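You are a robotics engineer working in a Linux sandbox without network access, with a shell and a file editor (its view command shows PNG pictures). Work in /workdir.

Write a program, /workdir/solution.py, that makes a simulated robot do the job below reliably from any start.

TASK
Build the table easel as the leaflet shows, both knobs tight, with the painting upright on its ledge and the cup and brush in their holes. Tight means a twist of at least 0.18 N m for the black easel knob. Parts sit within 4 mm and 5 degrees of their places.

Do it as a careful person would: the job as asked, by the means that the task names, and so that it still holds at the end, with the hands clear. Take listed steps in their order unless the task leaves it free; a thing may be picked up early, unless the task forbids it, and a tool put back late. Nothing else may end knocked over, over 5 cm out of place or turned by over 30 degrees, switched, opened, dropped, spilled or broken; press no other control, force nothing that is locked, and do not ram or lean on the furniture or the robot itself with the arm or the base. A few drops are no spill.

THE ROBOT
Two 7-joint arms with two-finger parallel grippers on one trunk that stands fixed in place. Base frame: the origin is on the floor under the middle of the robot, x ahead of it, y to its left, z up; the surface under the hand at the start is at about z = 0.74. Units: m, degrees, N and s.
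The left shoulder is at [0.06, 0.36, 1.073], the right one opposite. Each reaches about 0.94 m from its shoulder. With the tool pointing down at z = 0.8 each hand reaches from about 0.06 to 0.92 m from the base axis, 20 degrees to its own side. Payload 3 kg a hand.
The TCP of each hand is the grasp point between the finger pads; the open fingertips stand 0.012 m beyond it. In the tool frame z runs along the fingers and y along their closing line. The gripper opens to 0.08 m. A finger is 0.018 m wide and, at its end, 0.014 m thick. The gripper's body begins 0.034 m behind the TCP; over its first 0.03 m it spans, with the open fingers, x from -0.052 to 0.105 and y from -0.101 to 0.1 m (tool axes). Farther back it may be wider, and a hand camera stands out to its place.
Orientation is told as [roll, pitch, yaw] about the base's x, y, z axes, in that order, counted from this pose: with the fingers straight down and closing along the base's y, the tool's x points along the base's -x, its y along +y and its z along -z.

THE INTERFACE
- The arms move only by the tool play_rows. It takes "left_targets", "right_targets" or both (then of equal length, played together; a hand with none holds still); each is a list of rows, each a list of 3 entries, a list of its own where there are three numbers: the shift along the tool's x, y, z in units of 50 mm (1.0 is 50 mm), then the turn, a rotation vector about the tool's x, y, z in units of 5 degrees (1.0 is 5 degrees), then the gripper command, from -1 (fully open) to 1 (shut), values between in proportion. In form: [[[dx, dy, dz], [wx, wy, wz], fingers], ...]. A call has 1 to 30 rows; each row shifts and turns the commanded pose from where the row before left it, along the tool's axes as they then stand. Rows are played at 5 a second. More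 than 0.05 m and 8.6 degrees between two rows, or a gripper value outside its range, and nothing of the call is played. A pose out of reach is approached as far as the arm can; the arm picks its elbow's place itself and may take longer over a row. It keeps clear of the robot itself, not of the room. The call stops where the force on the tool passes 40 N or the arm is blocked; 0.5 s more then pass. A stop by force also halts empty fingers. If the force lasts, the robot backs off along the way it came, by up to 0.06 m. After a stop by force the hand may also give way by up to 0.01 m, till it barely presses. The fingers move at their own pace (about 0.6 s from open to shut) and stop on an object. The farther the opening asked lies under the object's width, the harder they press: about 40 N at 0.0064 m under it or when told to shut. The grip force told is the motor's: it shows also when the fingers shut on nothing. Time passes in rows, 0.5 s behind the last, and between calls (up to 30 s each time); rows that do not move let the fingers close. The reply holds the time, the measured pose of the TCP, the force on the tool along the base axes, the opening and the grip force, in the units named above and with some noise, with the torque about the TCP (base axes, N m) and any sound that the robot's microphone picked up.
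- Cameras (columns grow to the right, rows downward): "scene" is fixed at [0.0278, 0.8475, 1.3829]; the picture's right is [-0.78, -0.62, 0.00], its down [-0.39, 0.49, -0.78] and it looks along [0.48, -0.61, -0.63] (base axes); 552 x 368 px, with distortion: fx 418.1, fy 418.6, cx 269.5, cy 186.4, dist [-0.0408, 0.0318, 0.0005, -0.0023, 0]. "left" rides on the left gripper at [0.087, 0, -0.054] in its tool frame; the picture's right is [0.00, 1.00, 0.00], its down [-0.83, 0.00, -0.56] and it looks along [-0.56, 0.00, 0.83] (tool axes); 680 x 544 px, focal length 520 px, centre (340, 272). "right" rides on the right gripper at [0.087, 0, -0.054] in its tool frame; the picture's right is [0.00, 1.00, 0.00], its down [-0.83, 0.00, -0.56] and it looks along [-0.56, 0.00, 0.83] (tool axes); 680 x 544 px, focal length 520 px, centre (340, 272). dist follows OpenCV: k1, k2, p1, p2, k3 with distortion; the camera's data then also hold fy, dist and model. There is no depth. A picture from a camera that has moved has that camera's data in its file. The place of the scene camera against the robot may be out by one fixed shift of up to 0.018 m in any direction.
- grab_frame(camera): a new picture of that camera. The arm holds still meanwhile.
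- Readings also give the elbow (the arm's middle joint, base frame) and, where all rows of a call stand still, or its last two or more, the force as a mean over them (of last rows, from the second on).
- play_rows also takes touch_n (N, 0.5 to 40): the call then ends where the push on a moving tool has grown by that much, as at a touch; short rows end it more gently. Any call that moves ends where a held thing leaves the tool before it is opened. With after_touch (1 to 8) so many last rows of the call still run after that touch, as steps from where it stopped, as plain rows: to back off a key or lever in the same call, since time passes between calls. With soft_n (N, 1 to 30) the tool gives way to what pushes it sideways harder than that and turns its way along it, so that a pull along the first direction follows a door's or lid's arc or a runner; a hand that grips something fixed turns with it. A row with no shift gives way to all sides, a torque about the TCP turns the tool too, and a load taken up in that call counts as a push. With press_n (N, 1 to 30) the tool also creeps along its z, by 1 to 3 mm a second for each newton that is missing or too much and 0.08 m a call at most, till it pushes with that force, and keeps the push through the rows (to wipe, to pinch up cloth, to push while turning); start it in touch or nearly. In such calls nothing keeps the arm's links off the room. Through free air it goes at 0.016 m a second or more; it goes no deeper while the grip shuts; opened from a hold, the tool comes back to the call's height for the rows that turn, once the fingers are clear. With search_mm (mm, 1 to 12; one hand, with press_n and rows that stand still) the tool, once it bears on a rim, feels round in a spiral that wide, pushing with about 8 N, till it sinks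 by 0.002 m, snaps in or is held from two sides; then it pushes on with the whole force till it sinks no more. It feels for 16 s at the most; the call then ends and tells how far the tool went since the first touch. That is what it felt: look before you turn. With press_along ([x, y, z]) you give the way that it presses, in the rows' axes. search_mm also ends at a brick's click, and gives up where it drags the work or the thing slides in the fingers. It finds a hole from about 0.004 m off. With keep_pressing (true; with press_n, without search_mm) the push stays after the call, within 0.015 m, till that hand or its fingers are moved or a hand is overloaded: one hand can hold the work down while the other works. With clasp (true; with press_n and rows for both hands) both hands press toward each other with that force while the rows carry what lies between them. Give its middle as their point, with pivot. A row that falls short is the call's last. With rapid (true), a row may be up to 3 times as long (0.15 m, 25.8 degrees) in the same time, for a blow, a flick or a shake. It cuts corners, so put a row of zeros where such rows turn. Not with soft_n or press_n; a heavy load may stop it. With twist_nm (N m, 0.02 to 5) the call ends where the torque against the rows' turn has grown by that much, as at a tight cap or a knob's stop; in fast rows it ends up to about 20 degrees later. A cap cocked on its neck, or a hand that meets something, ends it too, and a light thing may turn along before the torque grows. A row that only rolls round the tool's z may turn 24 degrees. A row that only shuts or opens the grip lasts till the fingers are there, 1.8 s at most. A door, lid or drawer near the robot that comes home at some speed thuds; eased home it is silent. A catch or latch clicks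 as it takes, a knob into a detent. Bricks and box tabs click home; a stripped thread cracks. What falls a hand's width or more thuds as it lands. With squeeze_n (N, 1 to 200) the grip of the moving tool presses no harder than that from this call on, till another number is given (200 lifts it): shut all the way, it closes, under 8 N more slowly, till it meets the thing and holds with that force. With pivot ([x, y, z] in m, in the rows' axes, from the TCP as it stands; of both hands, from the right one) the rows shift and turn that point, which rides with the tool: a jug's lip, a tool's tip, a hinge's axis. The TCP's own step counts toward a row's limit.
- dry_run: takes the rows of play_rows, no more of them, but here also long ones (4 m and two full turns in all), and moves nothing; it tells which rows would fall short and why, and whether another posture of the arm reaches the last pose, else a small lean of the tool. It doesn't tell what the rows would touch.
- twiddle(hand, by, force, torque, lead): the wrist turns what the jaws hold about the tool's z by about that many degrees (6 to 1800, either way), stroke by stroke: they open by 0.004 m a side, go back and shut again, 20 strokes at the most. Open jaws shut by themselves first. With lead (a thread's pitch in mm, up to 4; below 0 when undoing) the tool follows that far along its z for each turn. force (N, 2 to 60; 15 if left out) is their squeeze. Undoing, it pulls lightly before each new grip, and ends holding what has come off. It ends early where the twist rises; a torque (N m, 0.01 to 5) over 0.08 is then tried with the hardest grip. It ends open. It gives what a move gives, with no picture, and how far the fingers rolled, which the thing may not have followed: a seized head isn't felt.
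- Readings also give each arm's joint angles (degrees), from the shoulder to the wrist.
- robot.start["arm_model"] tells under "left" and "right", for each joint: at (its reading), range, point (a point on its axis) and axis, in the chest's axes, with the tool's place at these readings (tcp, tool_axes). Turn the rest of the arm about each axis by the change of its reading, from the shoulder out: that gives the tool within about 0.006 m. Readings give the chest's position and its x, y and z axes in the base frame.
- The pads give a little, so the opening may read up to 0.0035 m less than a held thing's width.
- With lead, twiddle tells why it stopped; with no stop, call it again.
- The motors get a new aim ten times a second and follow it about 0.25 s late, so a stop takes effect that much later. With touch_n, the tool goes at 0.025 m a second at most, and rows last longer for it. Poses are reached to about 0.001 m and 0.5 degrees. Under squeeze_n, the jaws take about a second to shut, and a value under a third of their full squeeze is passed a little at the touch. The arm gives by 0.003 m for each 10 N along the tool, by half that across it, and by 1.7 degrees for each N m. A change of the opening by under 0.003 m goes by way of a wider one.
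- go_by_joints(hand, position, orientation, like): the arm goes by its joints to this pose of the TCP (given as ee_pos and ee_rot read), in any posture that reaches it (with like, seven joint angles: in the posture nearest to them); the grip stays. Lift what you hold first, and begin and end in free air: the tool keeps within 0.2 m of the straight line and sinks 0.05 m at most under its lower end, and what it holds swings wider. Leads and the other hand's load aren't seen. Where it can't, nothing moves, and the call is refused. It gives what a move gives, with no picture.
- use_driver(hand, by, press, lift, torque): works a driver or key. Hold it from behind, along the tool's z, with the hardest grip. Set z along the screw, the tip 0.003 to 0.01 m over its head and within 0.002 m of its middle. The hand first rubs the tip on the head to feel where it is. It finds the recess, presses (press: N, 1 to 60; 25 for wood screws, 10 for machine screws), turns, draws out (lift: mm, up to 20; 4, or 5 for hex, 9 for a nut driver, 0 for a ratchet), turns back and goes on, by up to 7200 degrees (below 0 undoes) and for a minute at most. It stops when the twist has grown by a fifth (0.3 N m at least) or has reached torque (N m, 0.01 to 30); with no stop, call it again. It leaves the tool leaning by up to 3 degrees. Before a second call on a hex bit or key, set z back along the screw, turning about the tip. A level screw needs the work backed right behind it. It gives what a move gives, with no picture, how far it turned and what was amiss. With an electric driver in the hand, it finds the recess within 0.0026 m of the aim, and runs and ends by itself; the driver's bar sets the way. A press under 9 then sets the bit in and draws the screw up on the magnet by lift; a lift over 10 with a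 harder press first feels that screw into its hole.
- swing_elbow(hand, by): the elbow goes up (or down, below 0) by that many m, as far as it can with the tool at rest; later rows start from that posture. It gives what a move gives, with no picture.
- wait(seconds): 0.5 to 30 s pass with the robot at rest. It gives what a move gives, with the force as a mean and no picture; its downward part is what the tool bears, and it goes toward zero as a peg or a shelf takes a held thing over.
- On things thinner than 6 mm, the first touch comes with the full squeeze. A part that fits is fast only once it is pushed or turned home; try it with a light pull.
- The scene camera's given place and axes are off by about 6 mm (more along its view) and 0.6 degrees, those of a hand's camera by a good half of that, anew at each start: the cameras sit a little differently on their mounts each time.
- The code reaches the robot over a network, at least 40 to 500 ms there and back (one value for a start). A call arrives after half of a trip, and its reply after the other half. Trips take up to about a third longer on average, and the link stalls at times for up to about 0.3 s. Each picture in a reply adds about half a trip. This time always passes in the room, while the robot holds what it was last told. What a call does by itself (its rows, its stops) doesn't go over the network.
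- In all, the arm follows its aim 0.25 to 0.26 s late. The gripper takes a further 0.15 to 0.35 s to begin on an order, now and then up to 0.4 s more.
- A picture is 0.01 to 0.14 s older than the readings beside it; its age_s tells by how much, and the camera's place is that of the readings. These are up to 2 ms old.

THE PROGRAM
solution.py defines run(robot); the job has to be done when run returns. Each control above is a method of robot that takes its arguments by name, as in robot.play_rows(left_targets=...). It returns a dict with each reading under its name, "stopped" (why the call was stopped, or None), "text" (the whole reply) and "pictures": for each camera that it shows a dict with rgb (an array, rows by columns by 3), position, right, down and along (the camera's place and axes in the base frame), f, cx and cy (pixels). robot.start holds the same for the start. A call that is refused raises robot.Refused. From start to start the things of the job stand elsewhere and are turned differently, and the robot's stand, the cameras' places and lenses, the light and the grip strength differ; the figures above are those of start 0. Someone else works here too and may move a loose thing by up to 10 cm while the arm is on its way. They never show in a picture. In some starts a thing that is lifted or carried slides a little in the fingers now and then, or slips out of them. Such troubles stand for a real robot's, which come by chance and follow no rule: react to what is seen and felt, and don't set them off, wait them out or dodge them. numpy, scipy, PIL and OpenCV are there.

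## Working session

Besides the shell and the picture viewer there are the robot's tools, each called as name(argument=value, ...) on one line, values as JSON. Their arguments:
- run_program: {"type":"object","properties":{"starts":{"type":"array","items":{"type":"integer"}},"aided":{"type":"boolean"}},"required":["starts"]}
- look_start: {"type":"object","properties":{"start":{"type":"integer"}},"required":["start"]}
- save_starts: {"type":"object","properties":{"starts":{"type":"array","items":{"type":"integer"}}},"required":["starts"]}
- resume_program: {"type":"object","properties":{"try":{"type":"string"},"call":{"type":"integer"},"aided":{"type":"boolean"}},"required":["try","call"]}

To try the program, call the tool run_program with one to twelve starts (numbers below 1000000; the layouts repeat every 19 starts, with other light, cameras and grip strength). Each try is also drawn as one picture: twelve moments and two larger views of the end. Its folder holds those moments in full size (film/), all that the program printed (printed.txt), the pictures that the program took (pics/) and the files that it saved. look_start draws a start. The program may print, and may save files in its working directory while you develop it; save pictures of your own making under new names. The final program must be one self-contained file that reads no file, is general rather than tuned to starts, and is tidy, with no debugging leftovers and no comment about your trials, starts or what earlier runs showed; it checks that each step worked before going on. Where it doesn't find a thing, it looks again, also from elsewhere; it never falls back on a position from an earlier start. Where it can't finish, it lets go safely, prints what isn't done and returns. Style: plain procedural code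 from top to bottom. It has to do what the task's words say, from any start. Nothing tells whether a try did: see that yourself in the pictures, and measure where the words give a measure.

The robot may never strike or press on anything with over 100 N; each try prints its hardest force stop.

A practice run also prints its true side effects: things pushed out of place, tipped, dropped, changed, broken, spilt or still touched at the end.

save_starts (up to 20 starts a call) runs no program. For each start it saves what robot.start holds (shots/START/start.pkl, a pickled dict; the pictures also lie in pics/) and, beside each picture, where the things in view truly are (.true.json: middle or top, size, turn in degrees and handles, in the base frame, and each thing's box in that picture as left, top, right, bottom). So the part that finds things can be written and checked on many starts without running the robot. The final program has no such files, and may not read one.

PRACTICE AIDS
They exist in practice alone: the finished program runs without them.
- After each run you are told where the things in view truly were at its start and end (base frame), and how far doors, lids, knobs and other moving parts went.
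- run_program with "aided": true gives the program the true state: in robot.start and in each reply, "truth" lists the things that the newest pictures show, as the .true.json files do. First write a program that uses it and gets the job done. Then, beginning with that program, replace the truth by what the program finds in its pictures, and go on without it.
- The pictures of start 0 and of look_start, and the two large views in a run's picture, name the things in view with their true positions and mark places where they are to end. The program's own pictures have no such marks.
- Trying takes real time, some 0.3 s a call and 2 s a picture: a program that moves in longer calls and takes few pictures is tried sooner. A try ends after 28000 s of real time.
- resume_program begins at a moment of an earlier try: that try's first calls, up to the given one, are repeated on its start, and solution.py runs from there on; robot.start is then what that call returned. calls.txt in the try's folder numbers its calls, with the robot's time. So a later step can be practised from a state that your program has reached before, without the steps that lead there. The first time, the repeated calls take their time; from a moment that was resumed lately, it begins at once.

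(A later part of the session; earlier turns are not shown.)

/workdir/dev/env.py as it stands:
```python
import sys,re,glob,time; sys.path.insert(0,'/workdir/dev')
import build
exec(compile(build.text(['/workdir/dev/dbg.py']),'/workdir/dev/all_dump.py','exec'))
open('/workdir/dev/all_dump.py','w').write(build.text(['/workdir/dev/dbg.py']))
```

```bash
cd /workdir/dev && export OMP_NUM_THREADS=1 OPENBLAS_NUM_THREADS=1; cat t_tr.py; python3 t_tr.py 053_start64 965 1180 upright slat ledge | cut -c1-330 | head -24; echo; python3 t_tr.py 053_start96 850 1100 upright slat ledge | cut -c1-330 | head -20;  echo; python3 t_tr.py 053_start95 835 915 upright slat ledge | cut -c1-330 | head -20
```

```text
from env import *
d='/workdir/runs/'+sys.argv[1]; a,b=int(sys.argv[2]),int(sys.argv[3]); B=None
for f in sorted(glob.glob(d+'/v*.pkl')):
    v=pickle.load(open(f,'rb')); tr=v['read'].get('truth') or []; tr=tr['things'] if isinstance(tr,dict) else tr
    bb=[t for t in tr if t['name']=='easel base']
    if bb: B=frame(np.array(bb[0]['centre'])-0.013*Z,turn(Z,bb[0]['yaw']))
    if a<=v['call']<=b:
        print(v['call'],'v',v['id'],v['hand'][0],'base',(B[:2,3]*1000),yaw_of(B[:3,0]).round(),*['%s%s t%d y%d'%(TN[t['name']][:2],(apply(inverse(B),t['centre'])*1000).round(),t['tilt'],wrap(t['yaw']-yaw_of(B[:3,0]))) for t in tr if TN.get(t['name']) in sys.argv[4:]])
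973 v 142 l base [597. 134.] -85.0 up[-88.  22. 115.] t2 y0 up[ 84.  23. 114.] t0 y-179 le[-1. 10. 84.] t3 y0 sl[ -1.  22. 102.] t1 y0 sl[ -1.  22. 141.] t0 y0 sl[ -5.  22. 180.] t0 y-180
976 v 143 l base [597. 134.] -85.0 up[-88.  22. 115.] t2 y0 up[ 84.  23. 114.] t0 y-179 le[-1. 10. 84.] t3 y0 sl[ -1.  22. 102.] t1 y0 sl[ -1.  22. 141.] t0 y0 sl[ -5.  22. 180.] t0 y-180
981 v 144 r base [597. 134.] -85.0 up[-88.  22. 115.] t2 y0 up[ 84.  23. 114.] t0 y-179 le[-1. 10. 84.] t3 y0 sl[ -1.  22. 102.] t1 y0 sl[ -1.  22. 141.] t0 y0 sl[ -5.  22. 180.] t0 y-180
985 v 145 r base [597. 134.] -85.0 up[-88.  22. 115.] t2 y0 up[ 84.  23. 114.] t0 y-179 le[-1. 10. 84.] t3 y0 sl[ -1.  22. 102.] t1 y0 sl[ -1.  22. 141.] t0 y0 sl[ -5.  22. 180.] t0 y-180
992 v 146 r base [597. 134.] -85.0 up[-88.  22. 115.] t2 y0 up[ 84.  23. 114.] t0 y-179 le[-1. 10. 84.] t3 y0 sl[ -1.  22. 102.] t1 y0 sl[ -1.  22. 141.] t0 y0 sl[ -5.  22. 180.] t0 y-180
1000 v 147 r base [597. 134.] -85.0 up[-88.  22. 115.] t2 y0 up[ 84.  23. 114.] t0 y-180 le[-1. 10. 84.] t3 y0 sl[ -1.  22. 102.] t1 y0 sl[ -1.  22. 141.] t0 y0 sl[ -5.  22. 180.] t0 y-180
1006 v 148 l base [597. 134.] -85.0 up[-88.  22. 115.] t2 y0 up[ 84.  23. 114.] t0 y-180 le[-1. 10. 84.] t3 y0 sl[ -1.  22. 102.] t1 y0 sl[ -1.  22. 141.] t0 y0 sl[ -5.  22. 180.] t0 y-180
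1009 v 149 l base [597. 134.] -85.0 up[-88.  22. 115.] t2 y0 up[ 84.  23. 114.] t0 y-180 le[-1. 10. 84.] t3 y0 sl[ -1.  22. 102.] t1 y0 sl[ -1.  22. 141.] t0 y0 sl[ -5.  22. 180.] t0 y-180
1012 v 150 l base [597. 134.] -85.0 up[-88.  22. 115.] t2 y0 up[ 84.  23. 114.] t0 y-180 le[-1. 10. 84.] t3 y0 sl[ -1.  22. 102.] t1 y0 sl[ -1.  22. 141.] t0 y0 sl[ -5.  22. 180.] t0 y-180
1013 v 151 r base [597. 134.] -85.0 up[-88.  22. 115.] t2 y0 up[ 84.  23. 114.] t0 y-180 le[-1. 10. 84.] t3 y0 sl[ -1.  22. 102.] t1 y0 sl[ -1.  22. 141.] t0 y0 sl[ -5.  22. 180.] t0 y-180
1158 v 152 l base [597. 134.] -85.0 up[-85.  22. 114.] t0 y0 up[ 88.  22. 115.] t2 y-180 le[ 1. 10. 84.] t3 y0 sl[  1.  22. 102.] t2 y0 sl[  1.  22. 141.] t1 y0 sl[ -0.  21. 180.] t2 y179
1161 v 153 l base [597. 134.] -85.0 up[-85.  23. 115.] t0 y0 up[ 88.  23. 115.] t2 y-180 le[ 1. 10. 84.] t3 y0 sl[  1.  22. 102.] t2 y0 sl[  1.  22. 141.] t1 y0 sl[ -0.  21. 180.] t1 y179
1164 v 154 l base [597. 134.] -85.0 up[-85.  23. 115.] t0 y0 up[ 88.  22. 115.] t2 y-180 le[ 1. 10. 84.] t3 y0 sl[  1.  22. 102.] t2 y0 sl[  1.  22. 141.] t1 y0 sl[ -1.  21. 180.] t1 y179
1165 v 155 r base [597. 134.] -85.0 up[-85.  23. 115.] t0 y0 up[ 88.  23. 115.] t2 y-180 le[ 1. 10. 84.] t3 y0 sl[  1.  22. 102.] t2 y0 sl[  1.  22. 141.] t1 y0 sl[ -0.  21. 180.] t1 y179
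1177 v 156 r base [597. 134.] -85.0 up[-85.  22. 114.] t0 y0 up[ 88.  22. 115.] t2 y-180 le[ 1. 10. 84.] t3 y0 sl[  1.  22. 102.] t2 y0 sl[  1.  22. 141.] t2 y0 sl[ -0.  21. 179.] t2 y179

858 v 131 l base [559. 178.] 1.0 up[-85.  22. 115.] t0 y-1 up[ 86.  21. 115.] t1 y-180 le[ 1. 10. 84.] t3 y-1 sl[  2.  22. 102.] t1 y-1 sl[  1.  22. 180.] t1 y-1 sl[  2.  22. 141.] t1 y-1
861 v 132 l base [559. 178.] 1.0 up[-85.  22. 115.] t0 y-1 up[ 86.  21. 115.] t1 y-180 le[ 1. 10. 84.] t3 y-1 sl[  2.  22. 102.] t1 y-1 sl[  1.  22. 180.] t1 y-1 sl[  2.  22. 141.] t1 y-1
864 v 133 l base [559. 178.] 1.0 up[-85.  22. 115.] t0 y-1 up[ 86.  21. 115.] t1 y-180 le[ 1. 10. 84.] t3 y-1 sl[  2.  22. 102.] t1 y-1 sl[  1.  22. 180.] t1 y-1 sl[  2.  22. 141.] t1 y-1
867 v 134 l base [559. 178.] 1.0 up[-85.  22. 115.] t0 y-1 up[ 86.  21. 115.] t1 y-180 le[ 1. 10. 84.] t3 y-1 sl[  2.  22. 102.] t1 y-1 sl[  1.  22. 180.] t1 y-1 sl[  2.  22. 141.] t1 y-1
873 v 135 l base [559. 178.] 1.0 up[-85.  22. 115.] t0 y-1 up[ 86.  21. 115.] t1 y-180 le[ 1. 10. 84.] t3 y-1 sl[  2.  22. 102.] t1 y-1 sl[  1.  22. 180.] t1 y-1 sl[  2.  22. 141.] t1 y-1
885 v 136 l base [559. 178.] 1.0 up[-87.  23. 115.] t2 y0 up[ 85.  22. 114.] t0 y-180 le[-1. 10. 84.] t3 y0 sl[ -1.  22. 102.] t1 y-1 sl[ -5.  22. 180.] t0 y-1 sl[ -1.  22. 141.] t0 y-1
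890 v 137 r base [559. 178.] 1.0 up[-87.  23. 115.] t2 y0 up[ 85.  22. 114.] t0 y-180 le[-1. 10. 84.] t3 y0 sl[ -1.  22. 102.] t1 y-1 sl[ -5.  22. 180.] t0 y-1 sl[ -1.  22. 141.] t0 y-1
893 v 138 r base [559. 178.] 1.0 up[-87.  23. 115.] t2 y0 up[ 85.  22. 114.] t0 y-180 le[-1. 10. 84.] t3 y0 sl[ -1.  22. 102.] t1 y-1 sl[ -5.  22. 180.] t0 y-1 sl[ -1.  22. 141.] t0 y-1
896 v 139 r base [559. 178.] 1.0 up[-87.  23. 115.] t2 y0 up[ 85.  22. 114.] t0 y-180 le[-1. 10. 84.] t3 y0 sl[ -1.  22. 102.] t1 y-1 sl[ -5.  22. 180.] t0 y-1 sl[ -1.  22. 141.] t0 y-1
897 v 140 l base [559. 178.] 1.0 up[-87.  23. 115.] t2 y0 up[ 85.  22. 114.] t0 y-180 le[-1. 10. 84.] t3 y0 sl[ -1.  22. 102.] t1 y-1 sl[ -5.  22. 180.] t0 y-1 sl[ -1.  22. 141.] t0 y-1
1056 v 141 r base [559. 178.] 1.0 up[-85.  23. 115.] t1 y-1 up[ 88.  21. 115.] t2 y-180 le[ 1. 10. 84.] t3 y-1 sl[  2.  23. 101.] t1 y-1 sl[  4.  23. 179.] t1 y-1 sl[  2.  23. 140.] t1 y-1
1059 v 142 r base [559. 178.] 1.0 up[-85.  23. 115.] t1 y-1 up[ 88.  21. 115.] t2 y-180 le[ 1. 10. 84.] t3 y-1 sl[  2.  23. 101.] t1 y-1 sl[  4.  23. 179.] t1 y-1 sl[  2.  23. 140.] t1 y-1
1062 v 143 r base [559. 178.] 1.0 up[-85.  24. 115.] t1 y-1 up[ 88.  21. 115.] t2 y-180 le[ 1. 10. 84.] t3 y-1 sl[  2.  23. 101.] t1 y-1 sl[  4.  23. 179.] t1 y-1 sl[  2.  23. 140.] t1 y-1
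1063 v 144 l base [559. 178.] 1.0 up[-85.  23. 115.] t1 y-1 up[ 88.  21. 115.] t2 y-180 le[ 1. 10. 84.] t3 y-1 sl[  2.  23. 101.] t1 y-1 sl[  4.  23. 179.] t1 y-1 sl[  2.  23. 140.] t1 y-1
1071 v 145 l base [559. 178.] 1.0 up[-85.  22. 114.] t0 y-1 up[ 89.  21. 115.] t2 y-180 le[ 1. 10. 84.] t3 y0 sl[  2.  22. 101.] t1 y0 sl[  4.  22. 179.] t1 y-1 sl[  3.  22. 140.] t1 y-1
1076 v 146 r base [559. 178.] 1.0 up[-85.  22. 114.] t0 y-1 up[ 89.  21. 115.] t2 y-180 le[ 1. 10. 84.] t3 y0 sl[  2.  22. 101.] t1 y0 sl[  4.  22. 179.] t1 y-1 sl[  3.  22. 140.] t1 y-1
1079 v 147 r base [559. 178.] 1.0 up[-85.  22. 114.] t0 y-1 up[ 89.  21. 115.] t2 y-180 le[ 1. 10. 84.] t3 y0 sl[  2.  22. 101.] t1 y0 sl[  4.  22. 179.] t1 y-1 sl[  3.  22. 140.] t1 y-1
1082 v 148 r base [559. 178.] 1.0 up[-85.  22. 114.] t0 y-1 up[ 89.  21. 115.] t2 y-180 le[ 1. 10. 84.] t3 y0 sl[  2.  22. 101.] t1 y0 sl[  4.  22. 179.] t1 y-1 sl[  3.  22. 140.] t1 y-1
1083 v 149 l base [559. 178.] 1.0 up[-85.  22. 114.] t0 y-1 up[ 89.  21. 115.] t2 y-180 le[ 1. 10. 84.] t3 y0 sl[  2.  22. 101.] t1 y0 sl[  4.  22. 179.] t1 y-1 sl[  3.  22. 140.] t1 y-1

840 v 130 l base [588. 253.] -89.0 up[ 84.  22. 114.] t0 y-180 up[-88.  22. 115.] t1 y0 le[-2.  9. 84.] t3 y0 sl[ -2.  21. 102.] t1 y-180 sl[ -3.  21. 141.] t1 y-180 sl[ -2.  21. 180.] t1 y-180
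843 v 131 l base [588. 253.] -89.0 up[ 84.  22. 114.] t0 y-180 up[-88.  22. 115.] t1 y0 le[-2.  9. 84.] t3 y0 sl[ -2.  21. 102.] t1 y-180 sl[ -3.  21. 141.] t1 y-180 sl[ -2.  21. 180.] t1 y-180
847 v 132 l base [588. 253.] -89.0 up[ 84.  22. 114.] t0 y-180 up[-88.  22. 115.] t1 y0 le[-2.  9. 84.] t3 y0 sl[ -2.  21. 102.] t1 y-180 sl[ -3.  21. 141.] t1 y-180 sl[ -2.  21. 180.] t1 y-180
851 v 133 l base [588. 253.] -89.0 up[ 84.  22. 114.] t0 y-180 up[-88.  22. 115.] t1 y0 le[-2.  9. 84.] t3 y0 sl[ -2.  21. 102.] t1 y-180 sl[ -3.  21. 141.] t1 y-180 sl[ -2.  21. 180.] t1 y-180
856 v 134 l base [588. 253.] -89.0 up[ 84.  22. 114.] t0 y-180 up[-88.  22. 115.] t1 y0 le[-2.  9. 84.] t3 y0 sl[ -2.  21. 102.] t1 y-180 sl[ -3.  21. 141.] t1 y-180 sl[ -2.  21. 180.] t1 y-180
865 v 135 l base [588. 253.] -89.0 up[ 84.  22. 114.] t0 y-180 up[-87.  22. 115.] t1 y0 le[-2.  9. 84.] t3 y0 sl[ -2.  21. 102.] t1 y-180 sl[ -3.  21. 141.] t1 y-180 sl[ -2.  21. 180.] t1 y-180
870 v 136 r base [588. 253.] -89.0 up[ 84.  22. 114.] t0 y-180 up[-87.  22. 115.] t1 y0 le[-2.  9. 84.] t3 y0 sl[ -2.  21. 102.] t1 y-180 sl[ -3.  21. 141.] t1 y-180 sl[ -2.  21. 180.] t1 y-180
873 v 137 r base [588. 253.] -89.0 up[ 84.  22. 114.] t0 y-180 up[-87.  22. 115.] t1 y0 le[-2.  9. 84.] t3 y0 sl[ -2.  21. 102.] t1 y-180 sl[ -3.  21. 141.] t1 y-180 sl[ -2.  21. 180.] t1 y-180
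876 v 138 r base [588. 253.] -89.0 up[ 84.  22. 114.] t0 y-180 up[-87.  22. 115.] t1 y0 le[-2.  9. 84.] t3 y0 sl[ -2.  21. 102.] t1 y-180 sl[ -3.  21. 141.] t1 y-180 sl[ -2.  21. 180.] t1 y-180
877 v 139 l base [588. 253.] -89.0 up[ 84.  22. 114.] t0 y-180 up[-87.  22. 115.] t1 y0 le[-2.  9. 84.] t3 y0 sl[ -2.  21. 102.] t1 y-180 sl[ -3.  21. 141.] t1 y-180 sl[ -2.  21. 180.] t1 y-180
910 v 140 l base [588. 253.] -89.0 up[ 84.  22. 114.] t0 y-180 up[-86.  21. 115.] t0 y0 le[-1.  9. 84.] t3 y0 sl[  0.  21. 102.] t1 y-180 sl[  0.  21. 141.] t1 y-180 sl[  0.  21. 180.] t1 y-180
915 v 141 r base [588. 253.] -89.0 up[ 84.  22. 114.] t0 y-180 up[-86.  21. 115.] t0 y0 le[-1.  9. 84.] t3 y0 sl[  0.  21. 102.] t1 y-180 sl[  0.  21. 141.] t1 y-180 sl[  0.  21. 180.] t1 y-180
```

```bash
cd /workdir && grep -n -A22 "^PEG_PUSHES\|^def peg_stations" src/60_plan.py | cut -c1-190 | head -70; sed -n '/^GRIPS/,/^}/p' src/60_plan.py | cut -c1-200; grep "== call" runs/053_start64/dev.txt | tail -12 | cut -c1-60; awk '/done slat high/{f=1} f' runs/053_start96/dev.txt | grep -v -E "view|anchor|swing|hop" | cut -c1-170 | head -24
```

```text
70:PEG_PUSHES = [grip for tilt in (16, 22, 30, 38, 46, 55) for grip in grips([(-2, 0, -22) - turn(Y, tilt) @ (-12, 0, 9)], 0, [tilt], approach=-X)]
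71-# Shut fingers with their tips on a point.
72-PRESSES = low_grips(np.zeros(3), 0, [0, 25, 45], Y, -Z)
73-RELAY_COST = 2.5
74-TOP_HEAVY = ("brush", "painting")
75-# How far above the table a part that is being turned over may be let go, where the leaning hand can get no lower.
76-DROPS = {"brace": 0.024, "knob": 0.024, "cup": 0.012, "peg": 0.024}
77-SPINS = {"slat": 2, "rail": 2, "peg": 48, "knob": 24, "brush": 24, "cup": 24}
78-
79-
80-def usable_grips(kind, known=GRIPS):
81-    """The grips at which the part itself leaves the palm free."""
82-    skin = SHAPES[kind]["skin"]
83-    return [grip for grip in known.get(kind, []) if min(depth_in(piece, apply(inverse(grip["tool"]), skin)).min() for piece in PALM) > 3 * MM]
84-
85-
86-def tilt_cost(poses):
87-    tilt = np.degrees(np.arccos(np.clip(-poses[..., 2, 2], -1, 1)))
88-    return np.where(tilt < 80, (tilt / 50) ** 2, np.inf)
89-
90-
91-def lowest_of(pieces, poses):
92-    return poses[..., 2, 3] + (poses[..., 2, :3] @ np.vstack([piece["corners"] for piece in pieces]).T).min(-1)
--
220:def peg_stations(seat, parts):
221-    """The stations from which shut fingers push a peg home."""
222-    return stations("peg", seat, PEG_PUSHES, bodies_of(parts), -seat[:3, 2], [0], 0.022)
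223-
224-
225-def grip_now(hand):
226-    return {"tool": inverse(state["held"][hand][1]), "width": state["bite"][hand] + 0.5 * MM, "cost": 0.0}
227-
228-
229-def costs_of(found):
230-    return np.array([[row[0] for row in found[hand]] for hand in HANDS])
231-
232-
233-def ease_in(kind, choices, attitude):
234-    """What each grip costs on a part that rests in an attitude on an open table: to set it down so, and to take it up."""
235-    poses = spins_of(kind, frame(rotation=attitude))[:, None] @ np.array([grip["tool"] for grip in choices])
236-    palm, tips = [lowest_of(body, poses) - lowest_of(SHAPES[kind]["solids"], frame(rotation=attitude)) for body in (PALM, FINGER[:1])]
237-    costs = tilt_cost(poses) + 3 * (palm < 6 * MM)
238-    return [np.where((palm + drop > 6 * MM) & (tips + drop > 0), costs, np.inf).min(0) for drop in (DROPS.get(kind, 0), 0)]
239-
240-
241-def costs_to_go(kind, choices, end_costs):
242-    """For each hand and grip, what it costs from there to the part's place, with as many new grips as it takes."""
GRIPS = {
    "upright": [grip for closing, width in ((Y, 24), (X, 20)) for sign in (1, -1) for z, tilts in ((178, (35, 42, 50, 60)), (105, (90,)))
                for out in (0, 4, 8) for grip in grips([z * Z + sign * out * np.cross(closing, Z)], width, sign * np.array(tilts), closing, cost=out / 16)]
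    + grips([(0, 0, 190)], 24, [0]) + grips([(0, 0, 190)], 20, [0], X),
    "brace": grips([(0, 14, 24), (0, 20, 19), (0, 26, 17)], 10, both_ways(0, 10, 20, 27, 34, 41, 48, 55, 62), X)
    + grips([(0, 33, 17)], 10, [-24, -29, -34], X, cost=0.2) + grips([(0, 40, 16.5)], 10, [-17, -21, -25], X, cost=0.6)
    + grips([(0, 46, 16)], 10, [-11, -15], X, cost=1.5)
    + [grip for sign in (1, -1) for grip in low_grips((-3.8 * sign, 22.5, 5), 45, -sign * np.array([0, 22, 30, 38, 45]), Y, -sign * X)
       + low_grips((-3.8 * sign, 10, 9.5), 47, [-20, 0, 20], Z, -sign * X)],
    "peg": [grip for tilt, x, z in ((0, 8.7, -12), (10, 9.6, -14.2), (20, 10, -16.6), (28, 9.9, -18.7), (36, 9.5, -20.8), (45, 8.9, -23.1))
            for grip in grips([(x, 0, z)], 14, [tilt], approach=-X, cost=tilt / 60)] + low_grips((-5.8, 0, -6), 14, [-30, -45], Y, -X),
    "ledge": grips([(0, -43, 25.8)], 6, [0], cost=1.0) + grips([(x, -12.5, 18) for x in both_ways(0, 6, 12, 18)], 67, both_ways(0, 15, 25, 32)),
    "slat": grips([(x, 0, z) for x in both_ways(0, 5, 10, 15) for z in (33, 39)], 6, both_ways(0, 12, 20, 26, 32))
    + [grip for sign in (1, -1) for grip in grips([(sign * x, 0, 36) for x in (50, 57, 64, 71)], 6, sign * np.array([13, 20, 28, 36]), cost=1.0)]
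    + [grip for x in both_ways(15, 40, 65) for grip in low_grips((x, -1.8, 19.5), 39, -np.sign(x) * np.array([0, 20, 30, 42]), Z, -Y)]
    + [grip for sign in (1, -1) for x, tilt in ((68, 18), (72, 16), (75, 13.5), (77, 12)) for grip in grips([(sign * x, 0, 38)], 6, [sign * tilt], cost=1.3)],
    "rail": grips([(x, 0, 15) for x in both_ways(0, 20)], 28, both_ways(0, 15)) + grips([(0, 0, 18)], 28, [0], cost=1.0)
    + [grip for sign in (1, -1) for grip in grips([(sign * x, 0, 15.5) for x in (15, 40, 62)], 28, sign * np.array([15, 30, 45]), cost=0.6)]
    + [grip for x in both_ways(30) for grip in low_grips((x, -2, 6), 12, -np.sign(x) * np.array([0, 30, 45]), Z, -Y)],
    "knob": grips([(0, 0, 15)], 27, [0]) + grips([(0, 0, 18)], 27, [0], cost=0.7) + grips([(0, 0, 17)], 27, both_ways(15, 25, 35, 42, 50, 57), cost=1.0)
    + low_grips((-11.3, 0, 17), 27, [-30, -38, -45], Y, -X) + low_grips((-11.3, 0, -2.2), 27, [38, 45, 60], Y, -X)
    + low_grips((-11.3, 0, 8.7), 27, [0], Y, -X) + low_grips((0, 0, 12), 27, [0], Y, Z),
    "painting": [grip for z in (134, 142, 152) for grip in grips([(0, 0, z)], 4, both_ways(0, 15, 28), cost=(z - 134) / 12)]
    + [grip for sign in (1, -1) for grip in grips([(sign * 42, 0, 145)], 4, sign * np.array([0, 25, 45]), cost=2.5)],
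    "brush": grips([(0, 0, 124)], 8, both_ways(0, 12)) + grips([(0, 0, 100)], 8, both_ways(45, 55), cost=0.5)
    + low_grips((-3, 0, 85), 8, [0, -25, -35, -45], Y, -X) + low_grips((-3, 0, 30), 8, [0, 25], Y, -X) + low_grips((-3, 0, 125), 8, [0, -25], Y, -X),
    "cup": grips([(0, 0, z) for z in (27, 32)], 40, both_ways(0, 10, 20, 30, 40))
    + low_grips((-10, 0, 29), 40, [-35, -45], Y, -X) + low_grips((-10, 0, 5), 40, [35, 45], Y, -X),
}
== call 792 relay slat middle t=1321 cpu=244 real=1566 rss=2
== call 862 done slat middle t=1436 cpu=265 real=1712 rss=24
== call 895 relay slat high t=1502 cpu=273 real=1765 rss=247
== call 976 done slat high t=1622 cpu=294 real=1915 rss=247
== call 1174 trouble t=1847 cpu=306 real=2206 rss=247
== call 1211 trouble t=1890 cpu=315 real=2267 rss=247
== call 1213 trouble t=1895 cpu=317 real=2274 rss=247
== call 1433 trouble t=2152 cpu=334 real=2607 rss=247
== call 1620 trouble t=2348 cpu=344 real=2866 rss=247
== call 1862 trouble t=2628 cpu=358 real=3145 rss=247
== call 2106 trouble t=2915 cpu=372 real=3399 rss=247
== call 2334 trouble t=3184 cpu=388 real=3657 rss=247
== call 861 done slat high t=1437 cpu=244 real=1679 rss=254
    look_at rail 0.98 [ 0.75  0.04 -0.66  1.08  1.19 -0.02]
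  plan 2.4 rail left [-20.   0.  15. 180.   0. 180.]  drop 0
    last look 0.88 [ 0.1  -0.47 -0.24]
    pick rail width 28.5 [-0.49  0.64 -0.1  -0.51 -0.   -0.27] dz 0.0 2.5 0.0
    ERR rail placed [-0.2  0.3 -0.4] [ 2.1  1.1 -0.5] [1.2 0.8 0.5]
    refit upright left 0.98 [-0.38 -0.25 -0.   -0.81 -0.84  0.22]
    refit upright right 0.96 [ 0.17 -0.57 -0.    0.6  -0.28 -0.5 ]
    load rail 0.76 [ -2.1   -1.2   -0.22 -11.89   1.03   0.5 ] 269 190 176 72
    ERR rail placed [ 0.9  0.9 -0.4] [ 0.2  0.7 -0.5] [0.6 0.2 0.5]
    drawn [  6.45  24.17 220.53  -0.21  -2.42   0.14] F [-1.3   0.41 -0.7 ] T [0.02 0.04 0.01] w28.5 STOP
    ERR rail placed [ 1.2  0.2 -0.1] [-1.8 -1.3 -0.5] [-2.4  0.2 -0.5]
    refit upright left 0.96 [-0.44 -0.27 -0.   -1.04 -1.16 -0.27]
    refit upright right 0.99 [ 0.6  -0.62 -0.    0.78 -0.5  -0.96]
    load rail 0.92 [  2.78  -2.53  -0.32 -12.42  -1.74  -0.74] 243 290 268 70
    ERR rail placed [-1.6  0.4  0.7] [ 0.1 -0.2 -0.5] [ 0.1  1.  -0.6]
    levelled [ -1.74  25.92 228.23  -0.01  -0.01  -0.04] F [-0.2  0.1 -0.7] T [-0.02  0.01 -0.  ] w28.5 
rail placed: the rail does not go in
== call 1068 trouble t=1659 cpu=256 real=1980 rss=254
    RESYNC left 0.005877954630341202 0.35869400324366263
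    ERR rail placed [-1.2  0.3  1. ] [0.1 0.8 0.5] [-0.9  1.  -0.6]
    refit upright left 0.94 [-0.42 -0.29 -0.   -0.63 -0.83 -0.45]
    refit upright right 0.99 [ 0.88 -0.61  0.    0.92 -0.63 -1.02]
    load rail 0.97 [ 0.25  0.19  0.14 -0.91 -0.05  0.1 ] 270 298 301 110
```

```bash
cd /workdir && sed -n '/^def stations/,$p' src/60_plan.py | cut -c1-200 | head -190; cat dev/x_r.py dev/x_t.py dev/ed.py
```

```text
def stations(kind, pose, choices, bodies, out, gapes, length=0.05, drop=0.0, skew=None):
    """For each hand and grip, the cheapest way to hold a part that is at a pose and to leave along out.
    With a skew (degrees) the fingers close level and that much askew, and turn the part as they shut.

    Gives rows of (cost, tool pose, opening, height above the pose at which the hand has to stop).
    """
    spins = spins_of(kind, pose)
    levels = np.r_[np.arange(0, drop + MM, 0.006), np.arange(drop + 0.02, length - MM, 0.03), length]
    stops = np.count_nonzero(levels < drop + MM)
    best = {hand: [(np.inf, None, 0, 0)] * len(choices) for hand in HANDS}
    owners, tools, costs = [], [], []
    for index, grip in enumerate(choices):
        poses = spins @ grip["tool"]
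        poses = poses[np.isfinite(tilt_cost(poses)) & (lowest_of(PALM, poses) + drop > state["table"])]
        if skew is not None:
            poses = poses[np.abs(poses[:, 2, 1]) < 0.5]
            for one in poses:
                one[:3, :3] = turn(Z, skew) @ align(one[:3, 1], unit(one[:3, 1] * (1, 1, 0))) @ one[:3, :3]
        if len(poses):
            path = np.repeat(poses[:, None], len(levels), 1)
            path[..., :3, 3] += levels[:, None] * out
            flat = path.reshape(-1, 4, 4)
            widths = [min(grip["width"] + gape, 0.08) for gape in gapes]
            palm = room_cost(palm_room(flat, bodies))
            cost = np.array([palm + room_cost(4 * finger_room(flat, width, bodies, 0.003)) + 0.4 * k for k, width in enumerate(widths)])
            cost = np.maximum.accumulate(cost.reshape(len(widths), len(poses), -1)[..., ::-1], axis=2)[..., ::-1][..., :stops]
            cost = cost + tilt_cost(poses)[:, None] + 60 * levels[:stops] + (levels[:stops] > 0)
            for k in np.nonzero(np.isfinite(cost.min((0, 2))))[0]:
                gape, stop = np.unravel_index(cost[:, k].argmin(), cost[:, k].shape)
                owners.append((index, poses[k], widths[gape], levels[stop]))
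                tools.append([path[k, stop], *[shifted(path[k, -1], rise * Z) for rise in (0, 0.09)]])
                costs.append(cost[gape, k, stop])
    for hand in HANDS if owners else ():
        total = costs + room_cost(arm_room(hand, np.vstack(tools), bodies, spine_parked(other(hand))).reshape(-1, 3).min(1))
        for cost, (index, *how) in zip(total, owners):
            if cost < best[hand][index][0]:
                best[hand][index] = (cost, *how)
    return best


def attitudes_of(kind):
    """The attitudes in which a part stays when it is set down."""
    return [RESTS[kind][0]["rotation"]] * (kind not in TOP_HEAVY) + FALLEN[kind]


def levelled(pose):
    """A part's attitude with its most nearly vertical axis set straight."""
    axis = pose[:3, np.abs(pose[2, :3]).argmax()]
    return align(axis * np.sign(axis[2]), Z) @ pose[:3, :3]


def set_level(name, pose):
    middle = SHAPES[kind_of(name)]["middle"]
    return frame(apply(pose, middle), levelled(pose)) @ frame(-middle)


def ground_heights(name, aside):
    """A map of the heights on which a part could rest; endless where it may not. Aside means well away from the base."""
    heights = np.where(state["top"] > 0, state["table"], np.inf)
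    base = state["poses"]["base"]
    for kind, pose in parts_now([name]):
        for piece in SHAPES[kind]["solids"]:
            corners = apply(pose, piece["corners"])
            covered = outline_mask(to_cells(corners), heights.shape) > 0
            heights[covered] = np.maximum(heights[covered], corners[:, 2].max() if kind == "base" or "tray" in kind else np.inf)
    for x, y, radius in HOLES:
        heights[outline_mask(to_cells(apply(base, np.column_stack([circle(radius, 12) + (x, y), np.zeros(12)]) * MM)), heights.shape) > 0] -= 0.01
    if aside:
        heights[outline_mask(to_cells(apply(base, box(-215, 215, -185, 185, 0, 1)["corners"])), heights.shape) > 0] = np.inf
    return heights


def resting_spots(name, attitude, aside=False):
    """Poses in which a part can be set down for a new grip: on the base, on a tray or on the table."""
    model = SHAPES[kind_of(name)]
    foot = frame(-attitude @ model["middle"] * (1, 1, 0) - (model["corners"] @ attitude[2]).min() * Z, attitude)
    axes = pivot_of(kind_of(name), foot)[:3, :3]
    skin = apply(foot, model["skin"]) @ axes
    sole = skin[skin[:, 2] < 0.5 * MM]
    half = np.maximum(np.abs(sole[:, :2]).max(0), 3 * MM)
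    span = [np.linspace(-reach, reach, int(reach / 0.002) + 2) for reach in np.abs(skin[:, :2]).max(0) + 0.008]
    patch = np.array(list(itertools.product(*span, [0])))
    quarters = [(patch[:, :2] * signs > 0.4 * half).all(1) & (np.abs(patch[:, :2]) <= half + 2 * MM).all(1)
                for signs in itertools.product((-1, 1), repeat=2)]
    grid = np.array([(x, y, 0) for x in np.arange(0.32, 0.78, 0.02) for y in np.arange(-0.35, 0.65, 0.02)])
    heights, bodies = ground_heights(name, aside), bodies_of(parts_now([name]))
    yaws = [0] if SPINS.get(kind_of(name), 1) > 2 and abs(attitude[2, 2]) > 0.9 else range(0, 360, 30)
    levels = []
    for yaw in yaws:
        cells = np.round(to_cells(grid[:, None] + patch @ (turn(Z, yaw) @ axes).T)).astype(int)
        under = heights[cells[..., 1], cells[..., 0]]
        touching = under >= under.max(1, keepdims=True) - 0.5 * MM
        steady = np.all([touching[:, quarter].any(1) for quarter in quarters], axis=0) if half[0] > 0.09 else touching.all(1)
        levels.append(np.where(steady, under.max(1), np.inf))
    levels = np.array(levels).T
    merit = distances(bodies, grid + (state["table"] + 0.13) * Z, 0.12) + 0.04 * np.isfinite(levels).mean(1)
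    merit -= 0.2 * np.linalg.norm(grid[:, :2] - (0.45, state["poses"]["base"][1, 3] - 0.05), axis=1)
    merit += np.minimum(inland(grid), 0.11)
    chosen, spots = [], []
    for index in np.argsort(-merit):
        if len(spots) < 60 and np.isfinite(levels[index]).any() and all(np.linalg.norm(grid[index] - grid[k]) > 0.07 for k in chosen):
            chosen.append(index)
            spots += [frame(grid[index] + level * Z, turn(Z, yaw)) @ foot for yaw, level in zip(yaws, levels[index]) if np.isfinite(level)]
    return spots


def end_stations(goal, choices, base=None, parts=None):
    """The stations at a part's place, as things stand or with the base at another pose among other parts."""
    if base is None:
        base, parts = state["poses"]["base"], parts_now([name for name, _ in state["held"].values()])
    place = PLACES[goal]
    return stations(kind_of(goal), base @ place["pose"], choices, bodies_of(parts), -base[:3, :3] @ place["way"], [0.012, 0.007],
                    place["entry"] - place["hover"] @ place["way"], place["drop"])


def peg_stations(seat, parts):
    """The stations from which shut fingers push a peg home."""
    return stations("peg", seat, PEG_PUSHES, bodies_of(parts), -seat[:3, 2], [0], 0.022)


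def grip_now(hand):
    return {"tool": inverse(state["held"][hand][1]), "width": state["bite"][hand] + 0.5 * MM, "cost": 0.0}


def costs_of(found):
    return np.array([[row[0] for row in found[hand]] for hand in HANDS])


def ease_in(kind, choices, attitude):
    """What each grip costs on a part that rests in an attitude on an open table: to set it down so, and to take it up."""
    poses = spins_of(kind, frame(rotation=attitude))[:, None] @ np.array([grip["tool"] for grip in choices])
    palm, tips = [lowest_of(body, poses) - lowest_of(SHAPES[kind]["solids"], frame(rotation=attitude)) for body in (PALM, FINGER[:1])]
    costs = tilt_cost(poses) + 3 * (palm < 6 * MM)
    return [np.where((palm + drop > 6 * MM) & (tips + drop > 0), costs, np.inf).min(0) for drop in (DROPS.get(kind, 0), 0)]


def costs_to_go(kind, choices, end_costs):
    """For each hand and grip, what it costs from there to the part's place, with as many new grips as it takes."""
    for down, up in [ease_in(kind, choices, attitude) for attitude in attitudes_of(kind)] * 3:
        end_costs = np.minimum(end_costs, down + 3 * RELAY_COST + (up + end_costs).min())
    return end_costs


def hope_of(ease, start_costs, end_costs):
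    """The least that a way with one more grip could cost."""
    return RELAY_COST + (start_costs + ease[0]).min() + (end_costs + ease[1]).min()


def relays(name, attitude, choices, starts, end_costs, breadth, aside=False):
    """Ways to set a part down in an attitude, for a new grip, as options of plan."""
    kind, bodies = kind_of(name), bodies_of(parts_now([name]))
    start_costs, ease = costs_of(starts) + [grip["cost"] for grip in choices], ease_in(kind, choices, attitude)
    old, new = [sorted({k for costs in both + row for k in np.argsort(costs)[:breadth] if np.isfinite(costs[k])})
                for both, row in zip((start_costs, end_costs), ease)]
    drop, options = DROPS.get(kind, 0) * (not np.isfinite(start_costs + ease[1]).any()), []
    for spot in resting_spots(name, attitude, aside) if old and new else []:
        down = stations(kind, spot, [choices[k] for k in old], bodies, Z, [0.024], drop=drop)
        total = start_costs[:, old] + costs_of(down)
        if np.isfinite(total).any():
            onward = costs_of(stations(kind, spot, [choices[k] for k in new], bodies, Z, [0.024])) + end_costs[:, new]
            side, k = np.unravel_index(total.argmin(), total.shape)
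            hand = HANDS[side]
            options.append((RELAY_COST + total.min() + onward.min(), name, hand, choices[old[k]], starts[hand][old[k]], down[hand][k], spot))
            if min(option[0] for option in options) < hope_of(ease, start_costs, end_costs) + len(options) / 25 + 0.5:
                break
    return options


def start_stations(name, choices, parts=None):
    return stations(kind_of(name), state["poses"][name], choices, bodies_of(parts or parts_now([name])), Z, [0.024, 0.012])


def cramped_stations(name, choices):
    """Stations for a part that no usual grip reaches: with the fingers less open, closing level, or askew."""
    kind, pose, bodies = kind_of(name), state["poses"][name], bodies_of(parts_now([name]))
    pose = shifted(pose, Z * np.clip(-distances(bodies, apply(pose, SHAPES[kind]["skin"]), 0.01).min(), 0, 2 * MM))
    for skew, gapes in ((0, [0.024, 0.014, 0.007]), (None, [0.007]), (20, [0.024, 0.014]), (-20, [0.024, 0.014])):
        found = stations(kind, pose, choices, bodies, Z, gapes, skew=skew)
        if np.isfinite(costs_of(found)).any():
            break
    return found


def likeness(name, attitude, pose):
    """The cosine of the angle by which a part at a pose has to be tipped to rest in an attitude."""
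    return (spins_of(kind_of(name), frame(rotation=attitude))[:, 2, :3] @ pose[2, :3]).max()


def rescues(name):
    """Ways to take a part by a spare grip, only to lay it out in the open, as options of plan."""
def run(robot):
    restore(robot,RESUME[0])
    steps(list(PLACES)[RESUME[1]:RESUME[2]])
def run(robot):
    start_up(robot)
    survey()
    take_step("base")
    for k in range(3):
        if not take_step("brush placed"): break
        if k<2: state["poses"]["brush placed astray"]=state["poses"].pop("brush placed")
    back_off()
def sub(f,a,b,cnt=1):
    f='/workdir/src/'+[x for x in __import__('os').listdir('/workdir/src') if x.startswith(f)][0] if len(f)==2 else f
    s=open(f).read(); assert a in s,(f,a); open(f,'w').write(s.replace(a,b) if cnt==0 else s.replace(a,b,cnt))
def redef(f,name,new):
    """replace top-level def `name` by new text"""
    import re
    f='/workdir/src/'+[x for x in __import__('os').listdir('/workdir/src') if x.startswith(f)][0]
    s=open(f).read(); a=s.index('\ndef %s('%name)+1
    m=re.search(r'\n\n\n|\n*\Z',s[a:]); b=a+m.start()
    open(f,'w').write(s[:a]+new.strip('\n')+s[b:] if new.strip() else s[:a]+s[b:].lstrip('\n'))
```

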